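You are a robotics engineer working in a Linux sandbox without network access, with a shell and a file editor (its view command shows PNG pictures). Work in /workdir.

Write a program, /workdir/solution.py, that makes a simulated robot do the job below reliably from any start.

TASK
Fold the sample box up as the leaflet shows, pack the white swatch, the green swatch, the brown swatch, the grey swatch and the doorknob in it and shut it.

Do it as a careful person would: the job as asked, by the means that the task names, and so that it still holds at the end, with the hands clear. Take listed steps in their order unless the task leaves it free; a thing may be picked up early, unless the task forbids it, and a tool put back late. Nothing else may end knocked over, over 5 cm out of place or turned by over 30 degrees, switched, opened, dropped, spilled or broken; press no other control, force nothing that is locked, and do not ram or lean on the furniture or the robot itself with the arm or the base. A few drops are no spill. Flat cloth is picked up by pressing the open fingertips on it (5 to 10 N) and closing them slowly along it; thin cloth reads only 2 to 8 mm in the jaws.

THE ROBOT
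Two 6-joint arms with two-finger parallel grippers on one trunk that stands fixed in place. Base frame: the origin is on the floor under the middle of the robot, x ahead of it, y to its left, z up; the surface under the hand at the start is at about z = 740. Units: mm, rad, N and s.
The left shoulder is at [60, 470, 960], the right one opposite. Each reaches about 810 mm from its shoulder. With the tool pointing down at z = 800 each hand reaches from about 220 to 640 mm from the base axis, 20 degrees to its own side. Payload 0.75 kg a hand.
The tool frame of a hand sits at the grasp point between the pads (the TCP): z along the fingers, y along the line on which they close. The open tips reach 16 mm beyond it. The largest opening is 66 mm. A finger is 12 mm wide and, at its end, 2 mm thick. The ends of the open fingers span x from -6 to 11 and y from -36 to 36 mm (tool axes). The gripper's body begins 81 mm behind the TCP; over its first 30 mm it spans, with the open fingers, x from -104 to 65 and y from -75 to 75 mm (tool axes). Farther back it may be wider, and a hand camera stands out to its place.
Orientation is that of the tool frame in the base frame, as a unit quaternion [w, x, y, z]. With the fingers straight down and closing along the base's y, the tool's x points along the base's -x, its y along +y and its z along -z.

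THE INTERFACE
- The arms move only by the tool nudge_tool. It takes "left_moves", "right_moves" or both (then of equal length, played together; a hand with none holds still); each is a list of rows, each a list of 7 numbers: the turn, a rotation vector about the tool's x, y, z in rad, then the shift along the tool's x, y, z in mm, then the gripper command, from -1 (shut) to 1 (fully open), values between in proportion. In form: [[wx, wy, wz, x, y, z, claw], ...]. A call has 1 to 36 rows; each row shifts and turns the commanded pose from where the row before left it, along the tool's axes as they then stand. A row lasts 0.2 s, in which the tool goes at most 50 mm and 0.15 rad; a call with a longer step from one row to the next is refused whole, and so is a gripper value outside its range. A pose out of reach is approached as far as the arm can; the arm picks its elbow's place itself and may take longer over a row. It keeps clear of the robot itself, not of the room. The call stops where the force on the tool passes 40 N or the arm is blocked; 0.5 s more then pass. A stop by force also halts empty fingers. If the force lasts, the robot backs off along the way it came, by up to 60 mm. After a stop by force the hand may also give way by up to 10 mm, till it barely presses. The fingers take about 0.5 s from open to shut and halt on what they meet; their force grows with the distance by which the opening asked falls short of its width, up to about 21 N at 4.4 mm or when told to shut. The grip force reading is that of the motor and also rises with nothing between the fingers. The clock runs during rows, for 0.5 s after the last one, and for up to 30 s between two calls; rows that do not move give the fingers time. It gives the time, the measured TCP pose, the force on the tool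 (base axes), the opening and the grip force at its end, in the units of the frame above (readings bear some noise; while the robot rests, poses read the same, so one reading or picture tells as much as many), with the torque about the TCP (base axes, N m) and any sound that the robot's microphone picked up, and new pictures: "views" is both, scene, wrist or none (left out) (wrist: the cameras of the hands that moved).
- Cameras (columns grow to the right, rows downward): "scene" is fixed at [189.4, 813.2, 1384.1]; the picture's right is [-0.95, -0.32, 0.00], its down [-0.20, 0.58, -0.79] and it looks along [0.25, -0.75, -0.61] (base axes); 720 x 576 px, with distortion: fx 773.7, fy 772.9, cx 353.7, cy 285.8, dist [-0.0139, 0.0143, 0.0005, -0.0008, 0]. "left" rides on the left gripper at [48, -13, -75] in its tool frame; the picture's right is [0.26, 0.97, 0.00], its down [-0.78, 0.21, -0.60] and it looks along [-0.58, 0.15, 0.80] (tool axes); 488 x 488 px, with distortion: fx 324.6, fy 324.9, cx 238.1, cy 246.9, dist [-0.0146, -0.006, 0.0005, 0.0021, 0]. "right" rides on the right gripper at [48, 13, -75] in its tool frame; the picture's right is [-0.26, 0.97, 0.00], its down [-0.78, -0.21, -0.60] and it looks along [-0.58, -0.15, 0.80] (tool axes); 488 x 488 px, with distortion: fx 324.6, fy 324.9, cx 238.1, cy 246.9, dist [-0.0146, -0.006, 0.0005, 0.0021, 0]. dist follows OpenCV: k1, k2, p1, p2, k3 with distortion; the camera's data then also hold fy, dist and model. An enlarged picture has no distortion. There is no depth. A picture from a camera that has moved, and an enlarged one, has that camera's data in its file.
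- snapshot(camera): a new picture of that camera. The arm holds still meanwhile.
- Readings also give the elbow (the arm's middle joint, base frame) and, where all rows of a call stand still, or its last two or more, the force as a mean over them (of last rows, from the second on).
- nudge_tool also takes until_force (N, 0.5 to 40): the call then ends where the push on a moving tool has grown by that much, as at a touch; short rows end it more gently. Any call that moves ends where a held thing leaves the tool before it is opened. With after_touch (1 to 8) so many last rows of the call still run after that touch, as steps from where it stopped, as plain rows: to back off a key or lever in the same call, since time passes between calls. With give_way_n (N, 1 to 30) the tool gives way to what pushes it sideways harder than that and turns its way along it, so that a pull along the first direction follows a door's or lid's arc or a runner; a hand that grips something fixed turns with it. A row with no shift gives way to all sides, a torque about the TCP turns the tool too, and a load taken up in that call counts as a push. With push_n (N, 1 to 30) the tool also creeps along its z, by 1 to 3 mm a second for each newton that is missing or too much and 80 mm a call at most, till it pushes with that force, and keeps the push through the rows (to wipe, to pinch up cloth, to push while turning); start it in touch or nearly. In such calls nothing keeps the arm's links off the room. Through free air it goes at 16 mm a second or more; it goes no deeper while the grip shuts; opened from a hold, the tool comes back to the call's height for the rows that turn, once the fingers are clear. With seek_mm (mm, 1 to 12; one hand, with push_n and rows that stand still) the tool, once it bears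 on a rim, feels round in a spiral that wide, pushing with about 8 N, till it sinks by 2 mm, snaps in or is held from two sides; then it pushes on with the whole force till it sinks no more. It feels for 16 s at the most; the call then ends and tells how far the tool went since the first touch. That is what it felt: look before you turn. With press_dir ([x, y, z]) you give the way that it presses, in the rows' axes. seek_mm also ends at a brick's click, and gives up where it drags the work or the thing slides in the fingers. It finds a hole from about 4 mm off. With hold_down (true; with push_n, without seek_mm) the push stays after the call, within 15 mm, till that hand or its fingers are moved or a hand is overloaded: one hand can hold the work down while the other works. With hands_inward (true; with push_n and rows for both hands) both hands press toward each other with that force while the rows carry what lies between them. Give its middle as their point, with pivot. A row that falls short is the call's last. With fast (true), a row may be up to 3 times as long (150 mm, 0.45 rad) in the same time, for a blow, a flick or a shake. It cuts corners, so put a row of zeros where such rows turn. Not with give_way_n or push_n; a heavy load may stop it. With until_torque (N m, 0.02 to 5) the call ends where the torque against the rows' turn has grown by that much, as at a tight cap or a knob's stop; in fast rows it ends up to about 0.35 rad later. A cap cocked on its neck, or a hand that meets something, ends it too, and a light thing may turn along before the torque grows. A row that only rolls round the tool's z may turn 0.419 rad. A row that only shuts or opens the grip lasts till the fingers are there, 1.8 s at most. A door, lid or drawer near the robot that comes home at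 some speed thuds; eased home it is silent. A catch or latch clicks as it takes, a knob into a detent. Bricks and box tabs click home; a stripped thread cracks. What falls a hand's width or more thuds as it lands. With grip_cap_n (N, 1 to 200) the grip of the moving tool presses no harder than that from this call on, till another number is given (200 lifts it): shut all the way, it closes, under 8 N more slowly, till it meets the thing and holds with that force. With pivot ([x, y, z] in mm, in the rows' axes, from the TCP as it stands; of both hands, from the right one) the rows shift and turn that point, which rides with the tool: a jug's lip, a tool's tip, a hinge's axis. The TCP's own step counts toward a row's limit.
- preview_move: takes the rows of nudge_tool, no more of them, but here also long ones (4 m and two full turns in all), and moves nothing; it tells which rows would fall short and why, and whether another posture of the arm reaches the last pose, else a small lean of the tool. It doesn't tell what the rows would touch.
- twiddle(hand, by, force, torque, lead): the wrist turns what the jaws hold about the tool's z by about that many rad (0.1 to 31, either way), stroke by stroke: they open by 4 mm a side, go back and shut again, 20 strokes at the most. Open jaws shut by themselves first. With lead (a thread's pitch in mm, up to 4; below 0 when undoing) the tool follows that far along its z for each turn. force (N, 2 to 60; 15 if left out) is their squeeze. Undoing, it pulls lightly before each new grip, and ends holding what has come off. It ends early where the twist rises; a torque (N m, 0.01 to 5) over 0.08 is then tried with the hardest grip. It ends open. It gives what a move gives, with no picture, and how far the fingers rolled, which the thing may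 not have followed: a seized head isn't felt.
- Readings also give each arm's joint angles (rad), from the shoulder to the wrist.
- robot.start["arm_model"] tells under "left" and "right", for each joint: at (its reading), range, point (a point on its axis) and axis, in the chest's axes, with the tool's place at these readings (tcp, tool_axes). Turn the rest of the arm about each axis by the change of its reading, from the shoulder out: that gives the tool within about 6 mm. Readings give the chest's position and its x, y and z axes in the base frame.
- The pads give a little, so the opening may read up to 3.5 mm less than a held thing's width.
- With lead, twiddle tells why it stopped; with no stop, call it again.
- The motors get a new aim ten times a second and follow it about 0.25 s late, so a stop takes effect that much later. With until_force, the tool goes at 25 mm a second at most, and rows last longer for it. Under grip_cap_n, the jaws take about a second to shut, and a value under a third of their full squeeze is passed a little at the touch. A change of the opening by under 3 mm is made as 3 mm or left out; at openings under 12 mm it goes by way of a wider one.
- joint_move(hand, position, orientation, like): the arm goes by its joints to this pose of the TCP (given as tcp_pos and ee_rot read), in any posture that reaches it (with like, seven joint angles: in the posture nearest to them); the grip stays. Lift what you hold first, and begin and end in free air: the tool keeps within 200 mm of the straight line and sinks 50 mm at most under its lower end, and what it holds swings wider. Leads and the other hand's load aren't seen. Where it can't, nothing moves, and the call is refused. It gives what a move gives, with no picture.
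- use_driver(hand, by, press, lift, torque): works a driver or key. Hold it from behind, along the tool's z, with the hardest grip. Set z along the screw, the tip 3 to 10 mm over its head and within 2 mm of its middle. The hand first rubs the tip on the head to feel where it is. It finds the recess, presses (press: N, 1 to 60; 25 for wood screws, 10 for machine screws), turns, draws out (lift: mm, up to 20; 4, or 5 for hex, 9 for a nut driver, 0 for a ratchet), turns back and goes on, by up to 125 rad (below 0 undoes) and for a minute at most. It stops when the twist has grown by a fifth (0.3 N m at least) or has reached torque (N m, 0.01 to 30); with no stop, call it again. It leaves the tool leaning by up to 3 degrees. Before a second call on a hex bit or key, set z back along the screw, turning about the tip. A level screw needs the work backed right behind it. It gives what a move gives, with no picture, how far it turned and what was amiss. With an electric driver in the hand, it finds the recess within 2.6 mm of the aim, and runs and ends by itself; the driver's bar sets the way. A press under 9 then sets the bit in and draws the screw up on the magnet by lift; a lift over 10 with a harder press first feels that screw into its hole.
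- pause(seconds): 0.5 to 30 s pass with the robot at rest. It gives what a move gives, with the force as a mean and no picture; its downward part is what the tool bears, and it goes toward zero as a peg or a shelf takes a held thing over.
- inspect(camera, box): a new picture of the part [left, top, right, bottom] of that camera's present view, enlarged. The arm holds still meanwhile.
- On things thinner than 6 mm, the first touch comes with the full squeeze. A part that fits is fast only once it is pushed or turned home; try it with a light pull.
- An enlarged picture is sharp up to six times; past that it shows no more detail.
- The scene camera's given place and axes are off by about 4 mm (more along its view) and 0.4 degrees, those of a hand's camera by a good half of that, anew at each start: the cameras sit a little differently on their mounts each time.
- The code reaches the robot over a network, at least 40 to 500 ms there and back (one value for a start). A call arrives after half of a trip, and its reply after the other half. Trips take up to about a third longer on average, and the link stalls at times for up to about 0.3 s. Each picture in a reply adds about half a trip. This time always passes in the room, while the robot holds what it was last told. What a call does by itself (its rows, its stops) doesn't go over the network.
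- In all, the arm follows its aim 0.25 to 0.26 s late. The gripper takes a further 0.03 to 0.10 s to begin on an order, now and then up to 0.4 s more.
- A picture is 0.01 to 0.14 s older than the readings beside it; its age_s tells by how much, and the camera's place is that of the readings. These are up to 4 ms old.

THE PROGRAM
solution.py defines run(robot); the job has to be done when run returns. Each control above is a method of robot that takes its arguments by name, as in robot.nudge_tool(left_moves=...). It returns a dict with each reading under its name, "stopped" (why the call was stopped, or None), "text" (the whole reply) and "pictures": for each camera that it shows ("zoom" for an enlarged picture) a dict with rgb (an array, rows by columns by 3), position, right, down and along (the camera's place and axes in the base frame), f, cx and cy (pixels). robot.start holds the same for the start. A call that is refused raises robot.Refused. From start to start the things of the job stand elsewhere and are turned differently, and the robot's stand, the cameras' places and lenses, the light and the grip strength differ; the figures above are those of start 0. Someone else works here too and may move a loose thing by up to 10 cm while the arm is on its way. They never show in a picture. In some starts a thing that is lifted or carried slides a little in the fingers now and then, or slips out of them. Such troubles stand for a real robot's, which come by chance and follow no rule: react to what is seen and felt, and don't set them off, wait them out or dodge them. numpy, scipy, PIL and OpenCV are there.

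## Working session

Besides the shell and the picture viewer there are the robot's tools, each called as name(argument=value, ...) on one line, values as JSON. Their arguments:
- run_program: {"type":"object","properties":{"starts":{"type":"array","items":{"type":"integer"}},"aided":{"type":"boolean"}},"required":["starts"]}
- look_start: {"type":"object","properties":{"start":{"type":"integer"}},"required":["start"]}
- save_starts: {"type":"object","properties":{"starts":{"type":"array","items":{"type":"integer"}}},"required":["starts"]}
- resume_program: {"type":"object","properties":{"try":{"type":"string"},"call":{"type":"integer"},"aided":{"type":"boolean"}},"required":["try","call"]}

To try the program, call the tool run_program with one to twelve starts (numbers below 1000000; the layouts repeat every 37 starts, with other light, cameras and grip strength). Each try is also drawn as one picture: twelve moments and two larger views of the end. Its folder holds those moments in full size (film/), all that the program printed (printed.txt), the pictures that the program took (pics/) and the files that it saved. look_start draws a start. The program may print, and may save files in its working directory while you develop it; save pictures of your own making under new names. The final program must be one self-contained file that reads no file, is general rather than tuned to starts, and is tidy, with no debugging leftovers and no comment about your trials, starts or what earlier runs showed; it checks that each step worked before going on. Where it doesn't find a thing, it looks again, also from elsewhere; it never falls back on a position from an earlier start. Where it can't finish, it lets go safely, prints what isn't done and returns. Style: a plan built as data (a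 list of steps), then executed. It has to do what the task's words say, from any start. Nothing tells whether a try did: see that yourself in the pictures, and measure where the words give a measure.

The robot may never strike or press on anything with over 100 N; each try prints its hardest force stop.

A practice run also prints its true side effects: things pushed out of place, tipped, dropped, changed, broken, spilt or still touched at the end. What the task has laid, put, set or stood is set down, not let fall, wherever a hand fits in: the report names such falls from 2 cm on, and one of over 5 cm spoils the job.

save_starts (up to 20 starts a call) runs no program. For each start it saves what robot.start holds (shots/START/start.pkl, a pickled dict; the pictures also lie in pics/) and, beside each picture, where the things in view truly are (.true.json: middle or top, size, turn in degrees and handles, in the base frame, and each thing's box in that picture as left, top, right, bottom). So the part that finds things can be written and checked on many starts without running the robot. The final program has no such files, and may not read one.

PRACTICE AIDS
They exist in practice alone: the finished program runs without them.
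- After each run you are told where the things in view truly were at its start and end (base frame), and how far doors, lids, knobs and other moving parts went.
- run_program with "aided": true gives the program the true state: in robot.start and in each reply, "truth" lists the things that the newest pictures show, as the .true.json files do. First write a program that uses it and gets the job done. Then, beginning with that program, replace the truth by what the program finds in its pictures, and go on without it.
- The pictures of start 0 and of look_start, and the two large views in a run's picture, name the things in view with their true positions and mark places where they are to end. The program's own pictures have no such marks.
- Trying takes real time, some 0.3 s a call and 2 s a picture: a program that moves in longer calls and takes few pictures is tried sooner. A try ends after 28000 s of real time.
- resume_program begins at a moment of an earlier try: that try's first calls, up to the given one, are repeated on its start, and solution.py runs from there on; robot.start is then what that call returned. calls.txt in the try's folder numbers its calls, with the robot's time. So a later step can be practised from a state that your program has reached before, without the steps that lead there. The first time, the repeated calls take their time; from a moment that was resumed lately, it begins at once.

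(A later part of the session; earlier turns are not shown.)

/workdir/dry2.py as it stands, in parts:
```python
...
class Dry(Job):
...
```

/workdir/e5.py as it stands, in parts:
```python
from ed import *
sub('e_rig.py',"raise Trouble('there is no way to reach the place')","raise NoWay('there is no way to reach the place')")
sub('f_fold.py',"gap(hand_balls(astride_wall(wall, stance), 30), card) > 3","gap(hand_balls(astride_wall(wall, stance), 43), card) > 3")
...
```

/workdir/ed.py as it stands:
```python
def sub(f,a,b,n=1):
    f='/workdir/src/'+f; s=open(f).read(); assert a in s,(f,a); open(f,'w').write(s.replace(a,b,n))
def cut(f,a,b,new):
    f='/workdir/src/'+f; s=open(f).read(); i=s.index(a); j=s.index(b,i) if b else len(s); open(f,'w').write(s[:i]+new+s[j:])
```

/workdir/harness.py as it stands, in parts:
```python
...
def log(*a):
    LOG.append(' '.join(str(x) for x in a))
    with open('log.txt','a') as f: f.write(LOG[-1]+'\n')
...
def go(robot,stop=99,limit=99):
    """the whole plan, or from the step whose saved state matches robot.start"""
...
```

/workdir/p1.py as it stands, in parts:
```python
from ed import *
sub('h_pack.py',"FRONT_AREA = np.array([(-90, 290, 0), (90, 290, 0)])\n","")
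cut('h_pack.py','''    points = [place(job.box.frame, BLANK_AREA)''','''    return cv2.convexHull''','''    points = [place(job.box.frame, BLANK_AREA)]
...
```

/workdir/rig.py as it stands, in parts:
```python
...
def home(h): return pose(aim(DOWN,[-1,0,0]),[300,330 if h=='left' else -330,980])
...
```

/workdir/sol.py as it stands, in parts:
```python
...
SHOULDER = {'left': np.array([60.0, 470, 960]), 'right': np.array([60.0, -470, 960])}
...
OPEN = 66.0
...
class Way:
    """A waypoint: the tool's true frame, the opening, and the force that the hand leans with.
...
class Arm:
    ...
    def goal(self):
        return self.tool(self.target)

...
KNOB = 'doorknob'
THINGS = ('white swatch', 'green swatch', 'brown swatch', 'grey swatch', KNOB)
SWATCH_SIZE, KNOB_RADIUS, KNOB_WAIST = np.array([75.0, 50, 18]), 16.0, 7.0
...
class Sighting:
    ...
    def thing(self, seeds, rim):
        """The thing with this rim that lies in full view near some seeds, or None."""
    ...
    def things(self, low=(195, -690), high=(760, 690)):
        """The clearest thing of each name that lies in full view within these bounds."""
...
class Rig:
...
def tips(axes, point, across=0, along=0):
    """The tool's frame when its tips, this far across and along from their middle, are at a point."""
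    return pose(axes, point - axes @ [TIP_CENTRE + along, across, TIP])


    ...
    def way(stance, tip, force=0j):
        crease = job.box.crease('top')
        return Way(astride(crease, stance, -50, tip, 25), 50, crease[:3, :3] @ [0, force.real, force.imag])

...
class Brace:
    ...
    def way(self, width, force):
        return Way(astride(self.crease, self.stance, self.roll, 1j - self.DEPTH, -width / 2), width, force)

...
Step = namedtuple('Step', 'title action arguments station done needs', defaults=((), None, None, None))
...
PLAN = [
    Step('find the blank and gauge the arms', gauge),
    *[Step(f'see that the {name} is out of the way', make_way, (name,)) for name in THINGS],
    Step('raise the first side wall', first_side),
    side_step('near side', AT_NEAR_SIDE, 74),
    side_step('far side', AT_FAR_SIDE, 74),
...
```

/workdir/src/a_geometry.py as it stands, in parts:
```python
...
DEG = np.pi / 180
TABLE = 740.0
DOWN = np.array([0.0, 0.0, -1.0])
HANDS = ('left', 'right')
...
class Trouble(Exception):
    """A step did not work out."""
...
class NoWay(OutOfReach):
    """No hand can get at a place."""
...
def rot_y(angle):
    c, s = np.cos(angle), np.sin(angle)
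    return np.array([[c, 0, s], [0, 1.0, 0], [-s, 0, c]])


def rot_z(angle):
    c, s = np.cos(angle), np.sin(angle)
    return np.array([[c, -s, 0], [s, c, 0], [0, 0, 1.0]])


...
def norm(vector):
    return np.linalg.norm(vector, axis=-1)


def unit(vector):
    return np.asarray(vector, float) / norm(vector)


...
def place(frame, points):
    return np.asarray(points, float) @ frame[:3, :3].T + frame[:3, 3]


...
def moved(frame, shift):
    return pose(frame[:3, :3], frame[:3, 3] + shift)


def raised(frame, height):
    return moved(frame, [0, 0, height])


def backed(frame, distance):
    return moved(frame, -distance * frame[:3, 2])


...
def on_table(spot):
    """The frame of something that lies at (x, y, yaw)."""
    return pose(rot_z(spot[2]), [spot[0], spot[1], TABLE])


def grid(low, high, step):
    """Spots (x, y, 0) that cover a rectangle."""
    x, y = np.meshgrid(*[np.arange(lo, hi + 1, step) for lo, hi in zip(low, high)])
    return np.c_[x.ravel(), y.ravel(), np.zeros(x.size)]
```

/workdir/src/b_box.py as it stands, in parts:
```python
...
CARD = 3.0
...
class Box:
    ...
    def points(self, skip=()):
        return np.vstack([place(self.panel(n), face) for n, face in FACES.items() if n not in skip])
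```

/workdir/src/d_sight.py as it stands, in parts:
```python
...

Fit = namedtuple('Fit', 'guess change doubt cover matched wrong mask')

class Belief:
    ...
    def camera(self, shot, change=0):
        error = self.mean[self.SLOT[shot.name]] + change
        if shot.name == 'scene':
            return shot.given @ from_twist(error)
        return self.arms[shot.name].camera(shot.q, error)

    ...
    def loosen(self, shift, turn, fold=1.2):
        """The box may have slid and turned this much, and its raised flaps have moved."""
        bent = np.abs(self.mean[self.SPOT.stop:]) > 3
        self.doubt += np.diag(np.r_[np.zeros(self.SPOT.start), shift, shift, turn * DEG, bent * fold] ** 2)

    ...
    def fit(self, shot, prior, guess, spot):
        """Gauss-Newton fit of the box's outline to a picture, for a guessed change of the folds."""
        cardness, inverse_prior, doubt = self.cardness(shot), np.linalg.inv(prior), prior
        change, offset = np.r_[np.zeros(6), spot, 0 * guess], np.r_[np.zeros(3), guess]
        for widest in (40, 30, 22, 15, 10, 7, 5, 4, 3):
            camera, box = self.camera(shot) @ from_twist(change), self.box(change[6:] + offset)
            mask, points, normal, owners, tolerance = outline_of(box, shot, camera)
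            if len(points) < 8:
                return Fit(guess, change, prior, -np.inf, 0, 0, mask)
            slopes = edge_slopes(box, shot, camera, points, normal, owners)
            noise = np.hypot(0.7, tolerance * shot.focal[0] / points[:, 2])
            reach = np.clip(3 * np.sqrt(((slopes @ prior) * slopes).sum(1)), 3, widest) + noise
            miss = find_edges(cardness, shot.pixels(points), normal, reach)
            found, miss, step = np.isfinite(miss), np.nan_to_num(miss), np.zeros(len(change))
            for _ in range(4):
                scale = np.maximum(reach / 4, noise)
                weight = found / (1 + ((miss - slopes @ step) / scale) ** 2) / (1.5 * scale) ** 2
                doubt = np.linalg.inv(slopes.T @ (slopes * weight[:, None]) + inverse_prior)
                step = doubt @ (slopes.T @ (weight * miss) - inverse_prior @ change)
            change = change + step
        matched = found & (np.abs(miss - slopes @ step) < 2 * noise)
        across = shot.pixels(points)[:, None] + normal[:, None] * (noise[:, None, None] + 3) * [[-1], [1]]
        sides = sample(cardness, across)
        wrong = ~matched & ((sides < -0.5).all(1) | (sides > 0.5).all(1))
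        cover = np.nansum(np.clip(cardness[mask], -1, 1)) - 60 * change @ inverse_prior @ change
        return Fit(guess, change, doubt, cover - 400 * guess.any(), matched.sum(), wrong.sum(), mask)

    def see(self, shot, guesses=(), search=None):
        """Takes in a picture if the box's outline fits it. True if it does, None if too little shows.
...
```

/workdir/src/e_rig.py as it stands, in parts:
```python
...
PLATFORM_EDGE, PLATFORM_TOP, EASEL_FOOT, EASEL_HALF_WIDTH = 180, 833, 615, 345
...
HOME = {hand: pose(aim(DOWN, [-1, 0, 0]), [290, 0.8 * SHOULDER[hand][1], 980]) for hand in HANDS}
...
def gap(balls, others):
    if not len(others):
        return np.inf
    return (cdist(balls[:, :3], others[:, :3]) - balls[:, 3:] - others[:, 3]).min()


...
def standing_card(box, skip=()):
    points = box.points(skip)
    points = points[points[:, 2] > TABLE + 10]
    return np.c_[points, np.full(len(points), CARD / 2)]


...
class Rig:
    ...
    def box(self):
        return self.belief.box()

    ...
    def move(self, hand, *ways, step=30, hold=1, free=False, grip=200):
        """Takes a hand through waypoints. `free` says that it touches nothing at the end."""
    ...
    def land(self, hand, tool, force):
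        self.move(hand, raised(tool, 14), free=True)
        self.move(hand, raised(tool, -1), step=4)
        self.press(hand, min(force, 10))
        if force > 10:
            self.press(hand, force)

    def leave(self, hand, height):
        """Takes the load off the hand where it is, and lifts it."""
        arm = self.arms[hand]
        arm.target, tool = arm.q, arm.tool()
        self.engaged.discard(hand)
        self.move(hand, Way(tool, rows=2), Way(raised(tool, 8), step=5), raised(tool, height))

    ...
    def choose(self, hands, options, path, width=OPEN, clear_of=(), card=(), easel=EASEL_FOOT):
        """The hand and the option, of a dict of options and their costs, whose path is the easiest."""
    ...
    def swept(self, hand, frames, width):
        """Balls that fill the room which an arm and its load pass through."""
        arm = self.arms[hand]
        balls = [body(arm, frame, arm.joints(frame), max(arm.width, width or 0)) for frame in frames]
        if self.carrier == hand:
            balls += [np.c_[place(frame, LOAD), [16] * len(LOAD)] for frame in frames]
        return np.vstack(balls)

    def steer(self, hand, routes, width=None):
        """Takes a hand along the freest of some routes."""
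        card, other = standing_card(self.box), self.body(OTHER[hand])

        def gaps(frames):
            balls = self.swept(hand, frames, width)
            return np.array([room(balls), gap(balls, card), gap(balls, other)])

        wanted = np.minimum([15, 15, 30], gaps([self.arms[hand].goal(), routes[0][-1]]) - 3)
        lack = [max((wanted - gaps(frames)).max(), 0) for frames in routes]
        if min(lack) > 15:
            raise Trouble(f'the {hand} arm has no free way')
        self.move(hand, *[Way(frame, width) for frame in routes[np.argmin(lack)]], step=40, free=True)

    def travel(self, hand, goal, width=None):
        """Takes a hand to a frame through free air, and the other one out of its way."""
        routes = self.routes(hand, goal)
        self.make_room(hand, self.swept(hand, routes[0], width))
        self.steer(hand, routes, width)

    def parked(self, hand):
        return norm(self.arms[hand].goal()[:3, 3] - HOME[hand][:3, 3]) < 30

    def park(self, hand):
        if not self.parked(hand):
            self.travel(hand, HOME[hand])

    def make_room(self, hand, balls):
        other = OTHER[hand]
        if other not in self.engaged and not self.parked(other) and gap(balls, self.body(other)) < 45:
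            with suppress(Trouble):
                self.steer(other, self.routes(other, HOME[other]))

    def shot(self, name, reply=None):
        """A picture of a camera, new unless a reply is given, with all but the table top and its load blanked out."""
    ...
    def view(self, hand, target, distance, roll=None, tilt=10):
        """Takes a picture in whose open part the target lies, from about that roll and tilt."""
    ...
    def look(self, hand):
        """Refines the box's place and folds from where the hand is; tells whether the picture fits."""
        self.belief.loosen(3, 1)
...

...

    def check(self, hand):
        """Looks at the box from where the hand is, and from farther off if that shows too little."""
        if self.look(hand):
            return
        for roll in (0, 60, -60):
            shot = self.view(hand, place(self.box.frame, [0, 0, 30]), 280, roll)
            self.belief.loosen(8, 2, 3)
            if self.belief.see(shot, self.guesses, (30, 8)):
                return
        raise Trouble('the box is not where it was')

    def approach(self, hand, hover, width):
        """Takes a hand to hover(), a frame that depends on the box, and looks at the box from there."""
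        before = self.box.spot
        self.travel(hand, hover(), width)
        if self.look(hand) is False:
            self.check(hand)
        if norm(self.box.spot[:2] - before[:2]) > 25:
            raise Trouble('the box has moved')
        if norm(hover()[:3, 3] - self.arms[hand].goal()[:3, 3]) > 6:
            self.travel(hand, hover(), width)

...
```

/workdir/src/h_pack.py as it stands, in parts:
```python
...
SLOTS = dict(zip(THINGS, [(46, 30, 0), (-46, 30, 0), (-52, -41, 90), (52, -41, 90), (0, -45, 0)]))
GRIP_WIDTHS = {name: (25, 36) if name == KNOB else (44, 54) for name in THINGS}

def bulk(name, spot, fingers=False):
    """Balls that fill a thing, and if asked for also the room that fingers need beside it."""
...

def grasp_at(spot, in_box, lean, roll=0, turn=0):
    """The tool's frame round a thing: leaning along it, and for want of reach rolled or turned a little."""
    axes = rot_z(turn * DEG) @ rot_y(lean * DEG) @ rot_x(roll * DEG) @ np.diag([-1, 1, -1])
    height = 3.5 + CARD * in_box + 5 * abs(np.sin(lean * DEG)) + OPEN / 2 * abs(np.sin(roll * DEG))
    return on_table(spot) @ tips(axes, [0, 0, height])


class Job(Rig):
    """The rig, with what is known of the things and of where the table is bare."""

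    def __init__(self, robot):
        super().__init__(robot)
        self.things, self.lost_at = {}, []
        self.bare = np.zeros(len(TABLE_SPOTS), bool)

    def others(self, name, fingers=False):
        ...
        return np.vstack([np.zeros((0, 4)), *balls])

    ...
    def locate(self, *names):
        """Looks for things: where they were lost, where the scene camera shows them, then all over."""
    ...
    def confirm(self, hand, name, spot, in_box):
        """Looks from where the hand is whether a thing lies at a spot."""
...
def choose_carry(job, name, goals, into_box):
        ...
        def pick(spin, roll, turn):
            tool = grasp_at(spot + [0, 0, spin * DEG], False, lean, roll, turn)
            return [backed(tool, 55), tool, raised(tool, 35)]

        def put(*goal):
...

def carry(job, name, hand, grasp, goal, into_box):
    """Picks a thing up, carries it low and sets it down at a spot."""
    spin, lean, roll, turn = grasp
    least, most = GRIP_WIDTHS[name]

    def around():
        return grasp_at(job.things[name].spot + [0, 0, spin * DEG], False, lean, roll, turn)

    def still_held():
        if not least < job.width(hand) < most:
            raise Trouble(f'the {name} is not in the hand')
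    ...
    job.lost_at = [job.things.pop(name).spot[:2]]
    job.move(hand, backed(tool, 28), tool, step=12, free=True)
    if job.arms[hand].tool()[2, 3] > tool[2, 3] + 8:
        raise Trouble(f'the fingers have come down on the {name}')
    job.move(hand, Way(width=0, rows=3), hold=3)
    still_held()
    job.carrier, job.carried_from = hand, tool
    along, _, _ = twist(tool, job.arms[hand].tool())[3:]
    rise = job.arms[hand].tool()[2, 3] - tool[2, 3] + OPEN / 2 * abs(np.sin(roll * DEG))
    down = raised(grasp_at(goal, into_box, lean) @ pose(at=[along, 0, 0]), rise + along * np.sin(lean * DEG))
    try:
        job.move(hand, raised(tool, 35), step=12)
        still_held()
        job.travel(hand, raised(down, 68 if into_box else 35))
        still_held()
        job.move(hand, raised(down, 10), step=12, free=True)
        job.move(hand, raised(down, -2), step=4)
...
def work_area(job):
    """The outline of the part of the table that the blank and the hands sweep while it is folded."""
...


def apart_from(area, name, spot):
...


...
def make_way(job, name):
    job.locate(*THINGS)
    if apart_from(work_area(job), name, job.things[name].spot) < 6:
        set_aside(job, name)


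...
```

View /tmp/m.png

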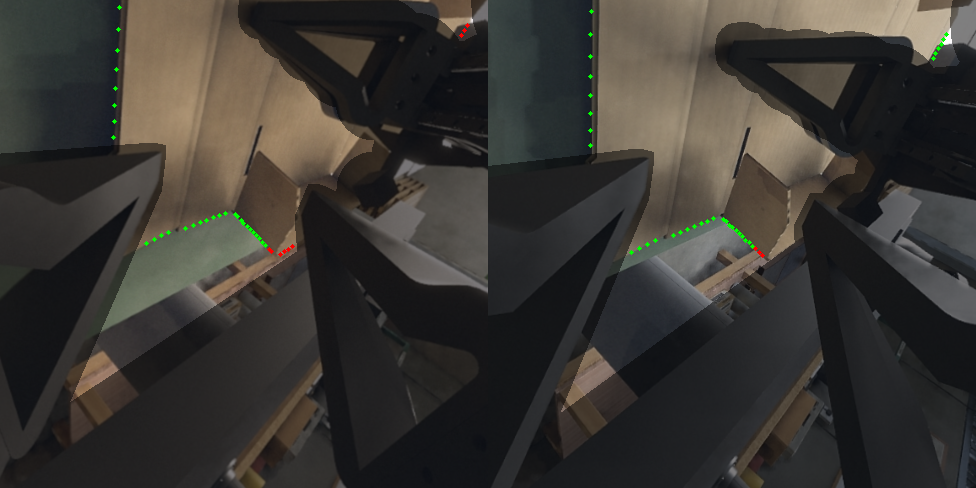

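```bash
cd /workdir; sed -n 60,200p src/d_things.py; grep -n "class Trouble" -A14 src/a_geometry.py; cat ed.py; cat dry2.py | head -80
```

```text
    def sharpness(self, spots, shape, blur):
        """How clearly all sides of a shape stand out at each spot."""
        points = self.seen(spots, shape)
        ahead = self.seen(spots, shape + np.gradient(shape, axis=1) / 10)
        sides = contrast(self.shot, self.slopes[blur], points, ahead - points).reshape(-1, *shape.shape)
        return np.exp(np.log(np.minimum(norm(sides.mean(2)) * blur, 0.25) + 1e-3).mean(1))

    def settle(self, rim, spot, reach=5):
        """The spot, near a given one, at which a rim stands out best, and how clearly it does."""
        spans = [reach, reach, 7 * DEG * (rim is swatch_rim)]
        return climb(lambda trial: self.sharpness(trial, rim(), self.fine), spot, spans, count=4 + 3 * (reach // 5))

    def on_label(self, image, spot):
        """The higher of an image's means at the two corners where a swatch may have its label."""
        return np.max([self.under(image, spot, LABEL * [side, side, 1]).mean() for side in (-1, 1)])

    def name_at(self, rim, spot):
        """Tells the things apart by hue and grain, and by their labels from a ground of the same hue."""
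        top = np.vstack([rim(margin) for margin in ((-5, -12, -19) if rim is swatch_rim else (-3, -6, -10))])
        hues = self.under(self.cardness, spot, top)
        if np.isnan(hues).mean() > 0.3:
            return None
        hue = np.nanmedian(hues)
        if rim is knob_rim:
            return KNOB if hue > 1.5 else None
        if hue < -0.6:
            return None if self.on_label(self.cardness, spot) < hue + 0.5 else 'green swatch'
        light = np.log(self.shot.rgb.sum(2) + 8)
        shades = self.under(light, spot, GRAIN_SAMPLES)
        if self.in_box and hue > 0.3:
            return 'brown swatch' if self.on_label(light, spot) > np.nanmedian(shades) + 0.35 else None
        grain = np.nanmedian(np.abs(np.diff(shades, 2)))
        return 'brown swatch' if hue > 0.65 else 'grey swatch' if grain > 0.055 else 'white swatch'

    def thing(self, seeds, rim):
        """The thing with this rim that lies in full view near some seeds, or None."""
        turns = np.arange(0, np.pi, 10 * DEG) if rim is swatch_rim else [0]
        spots = np.array([(x, y, turn) for x, y in seeds[:, :2] for turn in turns])
        rough = spots[np.argsort(self.sharpness(spots, rim(), self.rough))[-5:]]
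        spot, score = max((self.settle(rim, start) for start in rough), key=lambda found: found[1])
        name, around = self.name_at(rim, spot), self.under(self.oddness, spot, rim(20))
        alone = self.in_box or (around < 0.7).sum() > max(0.7 * np.isfinite(around).sum(), 10)
        whole = np.isfinite(self.under(self.cardness, spot, rim(1))).mean() > 0.93
        on_its_hue = self.in_box and name == 'brown swatch'
        found = name and alone and whole and score > CLEARNESS[name] * (0.65 if on_its_hue else 1)
        return Thing(name, spot, score, self.in_box) if found else None

    def confirm(self, name, spot):
        """The thing, if it lies about where it is expected; in the box's shade its outline has to do."""
        spot, score = self.settle(rim_of(name), spot, 10)
        if self.in_box:
            found = score > 0.45 * CLEARNESS[name]
        else:
            found = score > 0.7 * CLEARNESS[name] and self.name_at(rim_of(name), spot) == name
        return Thing(name, spot, score, self.in_box) if found else None

    def things(self, low=(195, -690), high=(760, 690)):
        """The clearest thing of each name that lies in full view within these bounds."""
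        spots, found = grid(low, high, 5), {}
        odd = (self.under(self.oddness, spots, ring(4, 4) + [0, 0, 15]) > 0.55).sum(1) >= 3
        marks = spots[odd]
        if len(marks) and not self.in_box:
            around = self.under(self.oddness, marks, ring(62, 24))
            marks = marks[((around < 0.55).sum(1) >= 8) & ((around > 0.55).sum(1) <= 11)]
        while len(marks):
            cluster = norm(marks - marks[np.argmax((cdist(marks, marks) < 25).sum(1))]) < 35
            seeds = spots[cdist(spots, marks[cluster][::2]).min(1) < 22]
            thing = self.thing(seeds, swatch_rim) or self.thing(seeds, knob_rim)
            if thing:
                local = np.abs(place(inverse(on_table(thing.spot)), marks)[:, :2])
                cluster |= (local < np.abs(rim_of(thing.name)(16)).max((0, 1))[:2]).all(1)
                found[thing.name] = max(thing, found.get(thing.name, thing), key=lambda t: t.score)
            marks = marks[~cluster]
        return found
27:class Trouble(Exception):
28-    """A step did not work out."""
29-
30-
31-class OutOfReach(Trouble):
32-    """A move leads beyond an arm's range."""
33-
34-
35-class NoWay(OutOfReach):
36-    """No hand can get at a place."""
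37-
38-
39-# ---------------------------------------------------------------------------- geometry
40-
41-def rot_x(angle):
def sub(f,a,b,n=1):
    f='/workdir/src/'+f; s=open(f).read(); assert a in s,(f,a); open(f,'w').write(s.replace(a,b,n))
def cut(f,a,b,new):
    f='/workdir/src/'+f; s=open(f).read(); i=s.index(a); j=s.index(b,i) if b else len(s); open(f,'w').write(s[:i]+new+s[j:])
"""kinematic dry run of the whole plan with a perfect robot"""
import sys,time,traceback
from dbg import *
import sol
class Robot:
    class Refused(Exception): pass
    def __init__(s,st): s.start=st
class Dry(Job):
    def __init__(s,n,verbose):
        st,tr=start(n); super().__init__(Robot(st)); s.v=verbose; s.t=0; s.fake=2; s.worst={}
        b=tr['sample box']; s.belief.mean[Belief.SPOT]=*b['centre'][:2],(b['yaw']%360-180)*DEG; s.belief.gauged=True
        rs=np.random.RandomState(n)
        for a in s.arms.values():
            a.error[:6]=rs.randn(6)*Arm.SPREAD[:6]*.8; a.q=a.target=a.joints(HOME[a.hand])
        s.true={k:Thing(k,np.r_[tr[k]['centre'][:2],tr[k]['yaw']*DEG] if k in tr else np.array([330,-400,0.]),1,False) for k in THINGS}
        y=b['centre'][1]; s.bare=(TABLE_SPOTS[:,1]<y+600)&(TABLE_SPOTS[:,1]>y-705)&(TABLE_SPOTS[:,0]>b['centre'][0]-200)
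    def width(s,h):
        w=s.arms[h].width
        if sys._getframe(1).f_code.co_name=='stroke': return (w+4 if w<35 else w+12) if 0<w<58 else max(w,s.fake)
        return w if w>0 else s.fake
    def wait(s,t): s.t+=t
    def move(s,hand,*ways,step=30,hold=1,free=False,grip=200):
        a=s.arms[hand]; plan=a.schedule([as_way(w) for w in ways],step); s.t+=.2*(len(plan)+hold)+.8; ob=s.body(OTHER[hand])
        for q,w,f in plan[::2]+plan[-1:]:
            B=body(a,a.tool(q),q,max(w,0))
            for k,g in (('room',room(B,700)),('arm',gap(B,ob)),('thing',gap(B,s.others(s.cur)))): s.worst[k]=min(s.worst.get(k,99),g)
        a.q=a.target=plan[-1][0]; a.width,a.force=plan[-1][1:]
    def shot(s,n): return None
    def look(s,h): return True
    def find_box(s): [s.park(h) for h in HANDS]
    def locate(s,*n): s.things.update({k:s.true[k] for k in n if k not in s.things})
    def notice(s,sh): pass
    def confirm(s,hand,name,spot,in_box): s.true[name]=s.things[name]=Thing(name,np.array(spot),1,in_box)
    def choose(s,*a,**k):
        c=super().choose(*a,**k)
        if s.v and s.cur is None: s.notes.append('%s%s c%.0f'%(c.hand[0],tuple(x if isinstance(x,str) else round(float(x)) for x in c.option),c.cost))
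        return c
cc=sol.choose_carry
def choose_carry(job,name,goals,into):
    r=cc(job,name,goals,into); job.notes.append('%s %s -> %s'%(r[0][0],tuple(int(x) for x in r[1]),(np.array(r[2])*[1,1,1/DEG]).round())); return r
sol.choose_carry=choose_carry
def dry(n,verbose,upto=99):
    j=Dry(n,verbose); t0=time.time()
    for st in PLAN[1:upto]:
        j.worst={}; j.notes=[]; j.cur=None; j.fake=8; t=j.t; c0=time.time()
        try:
            if st.done and st.done(j,*st.arguments): continue
            if st.action is lock_front: j.clicks=2
            if st.station: bring_box(j,st.station)
            if st.action in (make_way,pack): j.cur=st.arguments[0]; j.fake=30 if j.cur==KNOB else 49
            st.action(j,*st.arguments)
        except Trouble as e:
            print(n,'FAIL',st.title,e,[f.name for f in traceback.extract_tb(e.__traceback__)][1:],j.notes); 
            if st.action not in (make_way,pack): return
        w=j.worst; bad=w and (w['room']<-9 or w['arm']<5 or w['thing']<0)
        if (verbose and j.t>t) or bad: print(n,st.title[:28],'%.0fs cpu%.1f'%(j.t-t,time.time()-c0),{k:round(v) for k,v in w.items() if v<20},'; '.join(j.notes))
    print(n,'total %.0f s, cpu %.0f'%(j.t,time.time()-t0))
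if __name__=='__main__':
    v=sys.argv[1]=='v'
    for n in sys.argv[3:]: dry(int(n),v,int(sys.argv[2]))
```

```bash
cd /workdir; cat > /tmp/e.py <<'E'
from ed import *
sub('d_sight.py','''        wrong = ~matched & ((sides < -0.5).all(1) | (sides > 0.5).all(1))
''','''        rays = points @ camera[:3, :3].T
        against_table = camera[0, 3] + rays[:, 0] * (TABLE - camera[2, 3]) / np.minimum(rays[:, 2], -1) > TABLE_EDGE
        wrong = ~matched & ((sides < -0.5).all(1) | (sides > 0.5).all(1) & against_table)
''')
sub('d_sight.py','''Fit = namedtuple(''','''TABLE_EDGE = 260
Fit = namedtuple(''')
sub('e_rig.py',"raise Trouble(f'the {hand} arm has no free way')","raise NoWay(f'the {hand} arm has no free way')")
cut('e_rig.py','    def travel(self','    def parked(','''    def travel(self, hand, goal, width=None):
        """Takes a hand to a frame through free air, and the other one out of its way.

        An empty hand that has no free way goes round by its home.
        """
        routes = self.routes(hand, goal)
        self.make_room(hand, self.swept(hand, routes[0], width))
        try:
            self.steer(hand, routes, width)
        except NoWay:
            if self.carrier == hand:
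                raise
            self.steer(hand, self.routes(hand, HOME[hand]))
            self.steer(hand, self.routes(hand, goal), width)

''')
cut('e_rig.py','    def check(self','    def approach(','''    def check(self, hand):
        """Looks at the box from where the hand is; if that shows too little, from above, then by the scene camera."""
        def fits(shot):
            self.belief.loosen(8, 2, 3)
            return self.belief.see(shot, self.guesses, (30, 8))

        if self.look(hand):
            return
        for roll in (0, 60, -60):
            with suppress(OutOfReach):
                if fits(self.view(hand, place(self.box.frame, [0, 0, 30]), 280, roll)):
                    return
        self.park(hand)
        if not fits(self.shot('scene')):
            raise Trouble('the box is not where it was')

''')
cut('h_pack.py','def grasp_at(','class Job(','''def grasp_at(spot, in_box, lean, turn=0):
    """The tool's frame round a thing: leaning along it, and for want of reach turned a little."""
    axes = rot_z(turn * DEG) @ rot_y(lean * DEG) @ np.diag([-1, 1, -1])
    return on_table(spot) @ tips(axes, [0, 0, 3.5 + CARD * in_box + 5 * abs(np.sin(lean * DEG))])


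''')
cut('h_pack.py','def choose_carry(','def carry(','''def easel_beyond(spot):
    """The easel's foot cannot be nearer than the far side of a thing."""
    return max(EASEL_FOOT, spot[0] + 45)


def grasps(job, name):
    """The ways to pick a thing up, easiest first, as (cost, hand, (turn of the thing's frame, lean, turn))."""
    spot, around, found = job.things[name].spot, np.vstack([standing_card(job.box), job.others(name)]), []
    spins, turns = (range(0, 360, 20), (0,)) if name == KNOB else ((0, 180), (0, 15, -15))

    def path(spin, lean, turn):
        tool = grasp_at(spot + [0, 0, spin * DEG], False, lean, turn)
        return [backed(tool, 55), tool, raised(tool, 35)]

    for hand, lean in itertools.product(HANDS, (0, 10, -10, 20, -20, 30, -30, 38, -38, 45, -45)):
        options = {(spin, lean, turn): 0.15 * abs(lean) + 0.5 * abs(turn) for turn in turns for spin in spins}
        with suppress(NoWay):
            found.append(job.choose([hand], options, path, OPEN, card=around, easel=easel_beyond(spot))[:3])
    return sorted(found)


def choose_carry(job, name, goals, into_box):
    """The hand, the grasp and the goal that are easiest."""
    around, plans = np.vstack([standing_card(job.box), job.others(name)]), []
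    for cost, hand, grasp in grasps(job, name):
        def path(*goal):
            tool = grasp_at(goal, into_box, grasp[1])
            return [raised(tool, 68 if into_box else 35), tool]

        if not plans or cost < min(plans)[0]:
            with suppress(NoWay):
                put = job.choose([hand], goals, path, GRIP_WIDTHS[name][1], card=around)
                plans.append((cost + put.cost, hand, grasp, put.option))
    if not plans:
        raise Trouble(f'there is no way to carry the {name}')
    return min(plans)[1:]


def free_shifts(job, name, hand):
    """The shifts over the bare table that are open to a swatch, with how awkwardly it lies after each."""
    spot, card, shifts = job.things[name].spot, job.box.points(), {}
    around = np.vstack([np.c_[card, np.full(len(card), 8)], job.others(name)])
    wanted = min(gap(bulk(name, spot), around), 5)
    for shift in grid((-120, -120), (120, 120), 30):
        end = spot + shift
        passed = np.vstack([bulk(name, spot + shift * part) for part in (0.25, 0.5, 0.75, 1)])
        inward = end[0] >= min(spot[0], 320) and abs(end[1]) <= max(abs(spot[1]), 450)
        if shift.any() and inward and gap(passed, around) >= wanted:
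            cramped = max(10 - gap(bulk(name, end, True), around), 0)
            shifts[tuple(shift)] = 0.1 * abs(norm(end[:2] - SHOULDER[hand][:2]) - 430) + 0.03 * norm(shift) + cramped
    return shifts


def get_at(job, name):
    """If no grasp comes easily, slides a swatch to a better place, with both fingertips pressed on its top."""
    if name == KNOB or any(cost < EASY_GRASP for cost, _, _ in grasps(job, name)):
        return
    spot = job.things[name].spot
    hand = 'left' if spot[1] > job.box.spot[1] else 'right'
    heading = np.arctan2(*(spot - SHOULDER[hand])[1::-1])

    def path(shift, tilt, swing):
        axes = rot_z(heading + swing * DEG) @ rot_y(np.pi - tilt * DEG)
        tool = tips(axes, [*job.things[name].spot[:2], TABLE + SWATCH_SIZE[2] + 5 * abs(axes[2, 0])])
        return [backed(tool, 80), tool, moved(tool, shift), raised(moved(tool, shift), 50)]

    options = {(shift, tilt, swing): cost + 0.1 * abs(tilt) + 0.05 * abs(swing)
               for shift, cost in free_shifts(job, name, hand).items()
               for tilt in range(-30, 46, 15) for swing in (0, 40, -40)}
    around = np.vstack([standing_card(job.box), job.others(name)])
    option = job.choose([hand], options, path, 22, card=around, easel=easel_beyond(spot)).option
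    job.travel(hand, path(*option)[0], OPEN)
    job.confirm(hand, name, spot, False)
    hover, on_top, end, _ = path(*option)
    job.lost_at = [(job.things.pop(name).spot + option[0])[:2]]
    job.move(hand, Way(hover, 22, rows=3), free=True)
    job.land(hand, on_top, 10)
    end = moved(job.arms[hand].goal(), option[0])
    job.move(hand, Way(end, force=DOWN * 10 + unit(np.array(option[0])) * 6), step=6)
    job.leave(hand, 50)
    job.locate(name)


''')
sub('h_pack.py','spin, lean, roll, turn = grasp','spin, lean, turn = grasp')
sub('h_pack.py','False, lean, roll, turn)\n\n    def still','False, lean, turn)\n\n    def still')
sub('h_pack.py',' - tool[2, 3] + OPEN / 2 * abs(np.sin(roll * DEG))',' - tool[2, 3]')
sub('h_pack.py','    hover, on_top, end, _ = path(*option)','    hover, on_top, _, _ = path(*option)')
sub('h_pack.py','GRIP_WIDTHS = {','EASY_GRASP = 20\nGRIP_WIDTHS = {')
sub('h_pack.py','''    if apart_from(work_area(job), name, job.things[name].spot) < 6:
        set_aside''','''    if apart_from(work_area(job), name, job.things[name].spot) < 6:
        get_at(job, name)
        set_aside''')
sub('h_pack.py','''        return
    try:
        plan =''','''        return
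    get_at(job, name)
    try:
        plan =''')
E
PYTHONPATH=/workdir python3 /tmp/e.py; python3 build.py; grep -n "def grid" -A4 src/a_geometry.py; grep -n "def points" -A8 src/b_box.py
cat > /tmp/g.py <<'E'
import sys; sys.path.insert(0,'/workdir')
from dry2 import *
for n in range(37):
    j=Dry(n,False); j.locate(*THINGS); out=[]
    for name in THINGS:
        t=time.time(); g=grasps(j,name); c=g[0][0] if g else 99
        if c>9: out.append('%s%s c%.0f %s %.1fs'%(name[:5],(j.things[name].spot*[1,1,1/DEG]).round(),c,g[0][2] if g else '',time.time()-t))
    if out: print(n,*out)
E
python3 /tmp/g.py
```

```text
133:def grid(low, high, step):
134-    """Spots (x, y, 0) that cover a rectangle."""
135-    x, y = np.meshgrid(*[np.arange(lo, hi + 1, step) for lo, hi in zip(low, high)])
136-    return np.c_[x.ravel(), y.ravel(), np.zeros(x.size)]
137-
103:    def points(self, skip=()):
104-        return np.vstack([place(self.panel(n), face) for n, face in FACES.items() if n not in skip])
105-
2 brown[647. 309.  96.] c24 (0, 30, 15) 0.0s
6 doork[ 712. -268.    0.] c10 (20, -38, 0) 0.0s
8 white[ 247.  486. -103.] c12 (180, 30, -15) 0.0s
10 green[250. 271.  71.] c10 (0, 20, -15) 0.0s
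13 brown[697. 458.  86.] c99  0.0s
20 green[ 666.  257. -138.] c17 (0, 30, -15) 0.0s
30 brown[646. 315.  52.] c9 (180, 20, 0) 0.0s
32 green[586. 224. -74.] c17 (180, 20, 15) 0.0s brown[659. 382. -87.] c11 (0, -20, 0) 0.0s
34 brown[658. 277.  65.] c99  0.0s
36 brown[571. 351. -80.] c9 (180, 10, 15) 0.0s
```

```bash
cd /workdir; cat > solution.py <<'F'
import sys; sys.path.insert(0,'/workdir')
import harness, sol
def slide_test(job,name):
    job.locate(*sol.THINGS); sol.get_at(job,name); harness.log('   grasp now',sol.grasps(job,name)[:1])
def run(robot):
    sol.EASY_GRASP=-1
    sol.PLAN[1:]=[sol.Step('slide '+n,slide_test,(n,)) for n in sol.THINGS[3::-1]]
    harness.go(robot,99,6)
F
```

```text
(no output)
```

run_program(starts=[198,182,187,156], aided=true)

```text
start 198: the program ran to its end; ended at 67 s after 32 calls; force stops 0; side effects: none; picture: runs/086_start198/film.png
truly, at the start (base frame, mm): sample box middle [411.0, 78.0, 741.0], turned 174.0 degrees; white swatch middle [613.0, 299.0, 749.0], turned -159.0 degrees; sample box inside top [410.0, 76.0, 743.0], turned 174.0 degrees; green swatch middle [434.0, 439.0, 749.0], turned 64.0 degrees; brown swatch middle [697.0, 458.0, 749.0], turned 86.0 degrees; grey swatch middle [537.0, -316.0, 749.0], turned 67.0 degrees; doorknob middle [365.0, -399.0, 751.0], turned 82.0 degrees; sample box inner wall middle [429.0, 251.0, 741.0], turned to -0.0 degrees (shut 90.0, open 0.0); sample box wall top middle [426.0, 223.0, 741.0], turned to -0.0 degrees (shut 90.0, open 0.0); sample box front wall middle [423.0, 195.0, 741.0], turned to -0.0 degrees (shut 90.0, open 0.0); sample box right front ear middle [292.0, 209.0, 741.0], turned to -0.0 degrees (shut 90.0, open 0.0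); sample box right lid wing middle [265.0, -140.0, 741.0], turned to 0.0 degrees (shut 90.0, open 0.0); sample box left front ear middle [554.0, 181.0, 741.0], turned to -0.0 degrees (shut 90.0, open 0.0); sample box right back ear middle [267.0, -24.0, 741.0], turned to 0.0 degrees (shut 90.0, open 0.0); sample box lid middle [386.0, -150.0, 741.0], turned to 0.0 degrees (shut 90.0, open 0.0); sample box back wall middle [398.0, -39.0, 741.0], turned to -0.0 degrees (shut 90.0, open 0.0)
truly, at the end (base frame, mm): sample box middle [411.0, 78.0, 741.0], turned 174.0 degrees; white swatch middle [613.0, 299.0, 749.0], turned -159.0 degrees; sample box inside top [410.0, 76.0, 743.0], turned 174.0 degrees; green swatch middle [434.0, 439.0, 749.0], turned 64.0 degrees; brown swatch middle [697.0, 458.0, 749.0], turned 86.0 degrees; grey swatch middle [537.0, -316.0, 749.0], turned 67.0 degrees; doorknob middle [365.0, -399.0, 751.0], turned 82.0 degrees; sample box lid flap middle [375.0, -257.0, 741.0], turned to 0.0 degrees (shut 90.0, open 0.0); sample box right front ear middle [292.0, 209.0, 741.0], turned to -0.0 degrees (shut 90.0, open 0.0); sample box inner wall middle [429.0, 251.0, 741.0], turned to -0.0 degrees (shut 90.0, open 0.0); sample box wall top middle [426.0, 223.0, 741.0], turned to -0.0 degrees (shut 90.0, open 0.0); sample box front wall middle [423.0, 195.0, 741.0], turned to -0.0 degrees (shut 90.0, open 0.0); sample box right lid wing middle [265.0, -140.0, 741.0], turned to 0.0 degrees (shut 90.0, open 0.0); sample box lid middle [386.0, -150.0, 741.0], turned to 0.0 degrees (shut 90.0, open 0.0); sample box right side middle [279.0, 92.0, 741.0], turned to 0.0 degrees (shut 90.0, open 0.0); sample box left lid wing middle [507.0, -166.0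, 741.0], turned to 0.0 degrees (shut 90.0, open 0.0)
truly, parts that move: sample box inner wall turns from 90 (shut) to 0 (open) degrees: -0 at the start, -0 to -0 on the way, -0 at the end; sample box wall top turns from 90 (shut) to 0 (open) degrees: -0 at the start, -0 to -0 on the way, -0 at the end; sample box front wall turns from 90 (shut) to 0 (open) degrees: -0 at the start, -0 to -0 on the way, -0 at the end; sample box right front ear turns from 90 (shut) to 0 (open) degrees: -0 at the start, -0 to -0 on the way, -0 at the end; sample box right lid wing turns from 90 (shut) to 0 (open) degrees: 0 at the start, 0 to 0 on the way, 0 at the end; sample box left front ear turns from 90 (shut) to 0 (open) degrees: -0 at the start, -0 to -0 on the way, -0 at the end; sample box right back ear turns from 90 (shut) to 0 (open) degrees: 0 at the start, 0 to 0 on the way, 0 at the end; sample box lid turns from 90 (shut) to 0 (open) degrees: 0 at the start, 0 to 0 on the way, 0 at the end
                                                                                                                    ~~~~~^^^
TypeError: float() argument must be a string or a real number, not 'tuple'

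start 182: the program ran to its end; ended at 65 s after 31 calls; force stops 0; side effects: none; picture: runs/086_start182/film.png
truly, at the start (base frame, mm): sample box middle [457.0, 18.0, 741.0], turned 177.0 degrees; white swatch middle [334.0, 261.0, 749.0], turned -87.0 degrees; sample box inside top [457.0, 16.0, 743.0], turned 177.0 degrees; green swatch middle [496.0, 405.0, 749.0], turned -99.0 degrees; brown swatch middle [658.0, 277.0, 749.0], turned 65.0 degrees; grey swatch middle [611.0, -372.0, 749.0], turned 151.0 degrees; doorknob middle [365.0, -435.0, 751.0], turned 76.0 degrees; sample box right front ear middle [331.0, 142.0, 741.0], turned to -0.0 degrees (shut 90.0, open 0.0); sample box inner wall middle [465.0, 192.0, 741.0], turned to -0.0 degrees (shut 90.0, open 0.0); sample box wall top middle [464.0, 164.0, 741.0], turned to -0.0 degrees (shut 90.0, open 0.0); sample box front wall middle [462.0, 135.0, 741.0], turned to -0.0 degrees (shut 90.0, open 0.0); sample box right back ear middle [319.0, -92.0, 741.0], turned to 0.0 degrees (shut 90.0, open 0.0); sample box right side middle [325.0, 24.0, 741.0], turned to 0.0 degrees (shut 90.0, open 0.0); sample box right lid wing middle [323.0, -208.0, 741.0], turned to 0.0 degrees (shut 90.0, open 0.0); sample box back wall middle [451.0, -99.0, 741.0], turned to -0.0 degrees (shut 90.0, open 0.0); sample box left front ear middle [594.0, 129.0, 741.0], turned to -0.0 degrees (shut 90.0, open 0.0)
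truly, at the end (base frame, mm): sample box middle [457.0, 18.0, 741.0], turned 177.0 degrees; white swatch middle [334.0, 261.0, 749.0], turned -87.0 degrees; sample box inside top [457.0, 16.0, 743.0], turned 177.0 degrees; green swatch middle [496.0, 405.0, 749.0], turned -99.0 degrees; brown swatch middle [658.0, 277.0, 749.0], turned 65.0 degrees; grey swatch middle [611.0, -372.0, 749.0], turned 151.0 degrees; doorknob middle [365.0, -435.0, 751.0], turned 76.0 degrees; sample box lid flap middle [440.0, -319.0, 741.0], turned to 0.0 degrees (shut 90.0, open 0.0); sample box inner wall middle [465.0, 192.0, 741.0], turned to -0.0 degrees (shut 90.0, open 0.0); sample box right lid wing middle [323.0, -208.0, 741.0], turned to 0.0 degrees (shut 90.0, open 0.0); sample box wall top middle [464.0, 164.0, 741.0], turned to -0.0 degrees (shut 90.0, open 0.0); sample box right front ear middle [331.0, 142.0, 741.0], turned to -0.0 degrees (shut 90.0, open 0.0); sample box front wall middle [462.0, 135.0, 741.0], turned to -0.0 degrees (shut 90.0, open 0.0); sample box lid middle [445.0, -211.0, 741.0], turned to 0.0 degrees (shut 90.0, open 0.0); sample box right back ear middle [319.0, -92.0, 741.0], turned to 0.0 degrees (shut 90.0, open 0.0); sample box left front ear middle [594.0, 129.0, 741.0], turned to -0.0 degrees (shut 90.0, open 0.0)
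truly, parts that move: sample box right front ear turns from 90 (shut) to 0 (open) degrees: -0 at the start, -0 to -0 on the way, -0 at the end; sample box inner wall turns from 90 (shut) to 0 (open) degrees: -0 at the start, -0 to -0 on the way, -0 at the end; sample box wall top turns from 90 (shut) to 0 (open) degrees: -0 at the start, -0 to -0 on the way, -0 at the end; sample box front wall turns from 90 (shut) to 0 (open) degrees: -0 at the start, -0 to -0 on the way, -0 at the end; sample box right back ear turns from 90 (shut) to 0 (open) degrees: 0 at the start, 0 to 0 on the way, 0 at the end; sample box right side turns from 90 (shut) to 0 (open) degrees: 0 at the start, 0 to 0 on the way, 0 at the end; sample box right lid wing turns from 90 (shut) to 0 (open) degrees: 0 at the start, 0 to 0 on the way, 0 at the end; sample box back wall turns from 90 (shut) to 0 (open) degrees: -0 at the start, -0 to -0 on the way, -0 at the end
                                                                                                                    ~~~~~^^^
TypeError: float() argument must be a string or a real number, not 'tuple'

start 187: the program ran to its end; ended at 65 s after 31 calls; force stops 0; side effects: none; picture: runs/086_start187/film.png
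truly, at the start (base frame, mm): sample box middle [413.0, 85.0, 741.0], turned -173.0 degrees; white swatch middle [330.0, 341.0, 749.0], turned -82.0 degrees; sample box inside top [413.0, 84.0, 743.0], turned -173.0 degrees; green swatch middle [427.0, 389.0, 749.0], turned -132.0 degrees; brown swatch middle [647.0, 309.0, 749.0], turned 96.0 degrees; grey swatch middle [330.0, -444.0, 749.0], turned -169.0 degrees; doorknob middle [355.0, -336.0, 751.0], turned -91.0 degrees; sample box inner wall middle [393.0, 259.0, 741.0], turned to -0.0 degrees (shut 90.0, open 0.0); sample box wall top middle [396.0, 230.0, 741.0], turned to -0.0 degrees (shut 90.0, open 0.0); sample box front wall middle [400.0, 202.0, 741.0], turned to -0.0 degrees (shut 90.0, open 0.0); sample box right lid wing middle [319.0, -160.0, 741.0], turned to 0.0 degrees (shut 90.0, open 0.0); sample box right back ear middle [295.0, -46.0, 741.0], turned to 0.0 degrees (shut 90.0, open 0.0); sample box right front ear middle [268.0, 187.0, 741.0], turned to -0.0 degrees (shut 90.0, open 0.0); sample box lid middle [439.0, -143.0, 741.0], turned to 0.0 degrees (shut 90.0, open 0.0); sample box back wall middle [427.0, -31.0, 741.0], turned to -0.0 degrees (shut 90.0, open 0.0); sample box left front ear middle [531.0, 217.0, 741.0], turned to -0.0 degrees (shut 90.0, open 0.0)
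truly, at the end (base frame, mm): sample box middle [413.0, 85.0, 741.0], turned -173.0 degrees; white swatch middle [330.0, 341.0, 749.0], turned -82.0 degrees; sample box inside top [413.0, 84.0, 743.0], turned -173.0 degrees; green swatch middle [427.0, 389.0, 749.0], turned -132.0 degrees; brown swatch middle [647.0, 309.0, 749.0], turned 96.0 degrees; grey swatch middle [330.0, -444.0, 749.0], turned -169.0 degrees; doorknob middle [355.0, -336.0, 751.0], turned -91.0 degrees; sample box inner wall middle [393.0, 259.0, 741.0], turned to -0.0 degrees (shut 90.0, open 0.0); sample box wall top middle [396.0, 230.0, 741.0], turned to -0.0 degrees (shut 90.0, open 0.0); sample box right front ear middle [268.0, 187.0, 741.0], turned to -0.0 degrees (shut 90.0, open 0.0); sample box lid flap middle [452.0, -249.0, 741.0], turned to 0.0 degrees (shut 90.0, open 0.0); sample box front wall middle [400.0, 202.0, 741.0], turned to -0.0 degrees (shut 90.0, open 0.0); sample box right lid wing middle [319.0, -160.0, 741.0], turned to 0.0 degrees (shut 90.0, open 0.0); sample box lid middle [439.0, -143.0, 741.0], turned to 0.0 degrees (shut 90.0, open 0.0); sample box left front ear middle [531.0, 217.0, 741.0], turned to -0.0 degrees (shut 90.0, open 0.0); sample box right side middle [282.0, 70.0, 741.0], turned to 0.0 degrees (shut 90.0, open 0.0)
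truly, parts that move: sample box inner wall turns from 90 (shut) to 0 (open) degrees: -0 at the start, -0 to -0 on the way, -0 at the end; sample box wall top turns from 90 (shut) to 0 (open) degrees: -0 at the start, -0 to -0 on the way, -0 at the end; sample box front wall turns from 90 (shut) to 0 (open) degrees: -0 at the start, -0 to -0 on the way, -0 at the end; sample box right lid wing turns from 90 (shut) to 0 (open) degrees: 0 at the start, 0 to 0 on the way, 0 at the end; sample box right back ear turns from 90 (shut) to 0 (open) degrees: 0 at the start, 0 to 0 on the way, 0 at the end; sample box right front ear turns from 90 (shut) to 0 (open) degrees: -0 at the start, -0 to -0 on the way, -0 at the end; sample box lid turns from 90 (shut) to 0 (open) degrees: 0 at the start, 0 to 0 on the way, 0 at the end; sample box back wall turns from 90 (shut) to 0 (open) degrees: -0 at the start, -0 to -0 on the way, -0 at the end
                                                                                                                    ~~~~~^^^
TypeError: float() argument must be a string or a real number, not 'tuple'

start 156: the program ran to its end; ended at 76 s after 32 calls; force stops 0; side effects: none; picture: runs/086_start156/film.png
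truly, at the start (base frame, mm): sample box middle [357.0, 136.0, 741.0], turned 176.0 degrees; white swatch middle [247.0, 486.0, 749.0], turned -103.0 degrees; sample box inside top [357.0, 134.0, 743.0], turned 176.0 degrees; green swatch middle [412.0, 421.0, 749.0], turned -150.0 degrees; brown swatch middle [593.0, 480.0, 749.0], turned 63.0 degrees; grey swatch middle [526.0, -340.0, 749.0], turned 113.0 degrees; doorknob middle [285.0, -276.0, 751.0], turned -86.0 degrees; sample box inner wall middle [370.0, 310.0, 741.0], turned to -0.0 degrees (shut 90.0, open 0.0); sample box wall top middle [368.0, 282.0, 741.0], turned to -0.0 degrees (shut 90.0, open 0.0); sample box front wall middle [366.0, 253.0, 741.0], turned to -0.0 degrees (shut 90.0, open 0.0); sample box right front ear middle [234.0, 263.0, 741.0], turned to -0.0 degrees (shut 90.0, open 0.0); sample box lid middle [340.0, -92.0, 741.0], turned to 0.0 degrees (shut 90.0, open 0.0); sample box right lid wing middle [218.0, -87.0, 741.0], turned to 0.0 degrees (shut 90.0, open 0.0); sample box back wall middle [348.0, 19.0, 741.0], turned to -0.0 degrees (shut 90.0, open 0.0); sample box right back ear middle [217.0, 30.0, 741.0], turned to 0.0 degrees (shut 90.0, open 0.0); sample box left front ear middle [498.0, 243.0, 741.0], turned to -0.0 degrees (shut 90.0, open 0.0)
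truly, at the end (base frame, mm): sample box middle [357.0, 136.0, 741.0], turned 176.0 degrees; white swatch middle [247.0, 486.0, 749.0], turned -103.0 degrees; sample box inside top [357.0, 134.0, 743.0], turned 176.0 degrees; green swatch middle [412.0, 421.0, 749.0], turned -150.0 degrees; brown swatch middle [593.0, 480.0, 749.0], turned 63.0 degrees; grey swatch middle [526.0, -340.0, 749.0], turned 113.0 degrees; doorknob middle [285.0, -276.0, 751.0], turned -86.0 degrees; sample box inner wall middle [370.0, 310.0, 741.0], turned to -0.0 degrees (shut 90.0, open 0.0); sample box wall top middle [368.0, 282.0, 741.0], turned to -0.0 degrees (shut 90.0, open 0.0); sample box right front ear middle [234.0, 263.0, 741.0], turned to -0.0 degrees (shut 90.0, open 0.0); sample box front wall middle [366.0, 253.0, 741.0], turned to -0.0 degrees (shut 90.0, open 0.0); sample box lid flap middle [331.0, -200.0, 741.0], turned to 0.0 degrees (shut 90.0, open 0.0); sample box left front ear middle [498.0, 243.0, 741.0], turned to -0.0 degrees (shut 90.0, open 0.0); sample box right side middle [225.0, 146.0, 741.0], turned to 0.0 degrees (shut 90.0, open 0.0); sample box lid middle [340.0, -92.0, 741.0], turned to 0.0 degrees (shut 90.0, open 0.0); sample box right lid wing middle [218.0, -87.0, 741.0], turned to 0.0 degrees (shut 90.0, open 0.0)
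truly, parts that move: sample box inner wall turns from 90 (shut) to 0 (open) degrees: -0 at the start, -0 to -0 on the way, -0 at the end; sample box wall top turns from 90 (shut) to 0 (open) degrees: -0 at the start, -0 to -0 on the way, -0 at the end; sample box front wall turns from 90 (shut) to 0 (open) degrees: -0 at the start, -0 to -0 on the way, -0 at the end; sample box right front ear turns from 90 (shut) to 0 (open) degrees: -0 at the start, -0 to -0 on the way, -0 at the end; sample box lid turns from 90 (shut) to 0 (open) degrees: 0 at the start, 0 to 0 on the way, 0 at the end; sample box right lid wing turns from 90 (shut) to 0 (open) degrees: 0 at the start, 0 to 0 on the way, 0 at the end; sample box back wall turns from 90 (shut) to 0 (open) degrees: -0 at the start, -0 to -0 on the way, -0 at the end; sample box right back ear turns from 90 (shut) to 0 (open) degrees: 0 at the start, 0 to 0 on the way, 0 at the end
                                                                                                                    ~~~~~^^^
TypeError: float() argument must be a string or a real number, not 'tuple'
```

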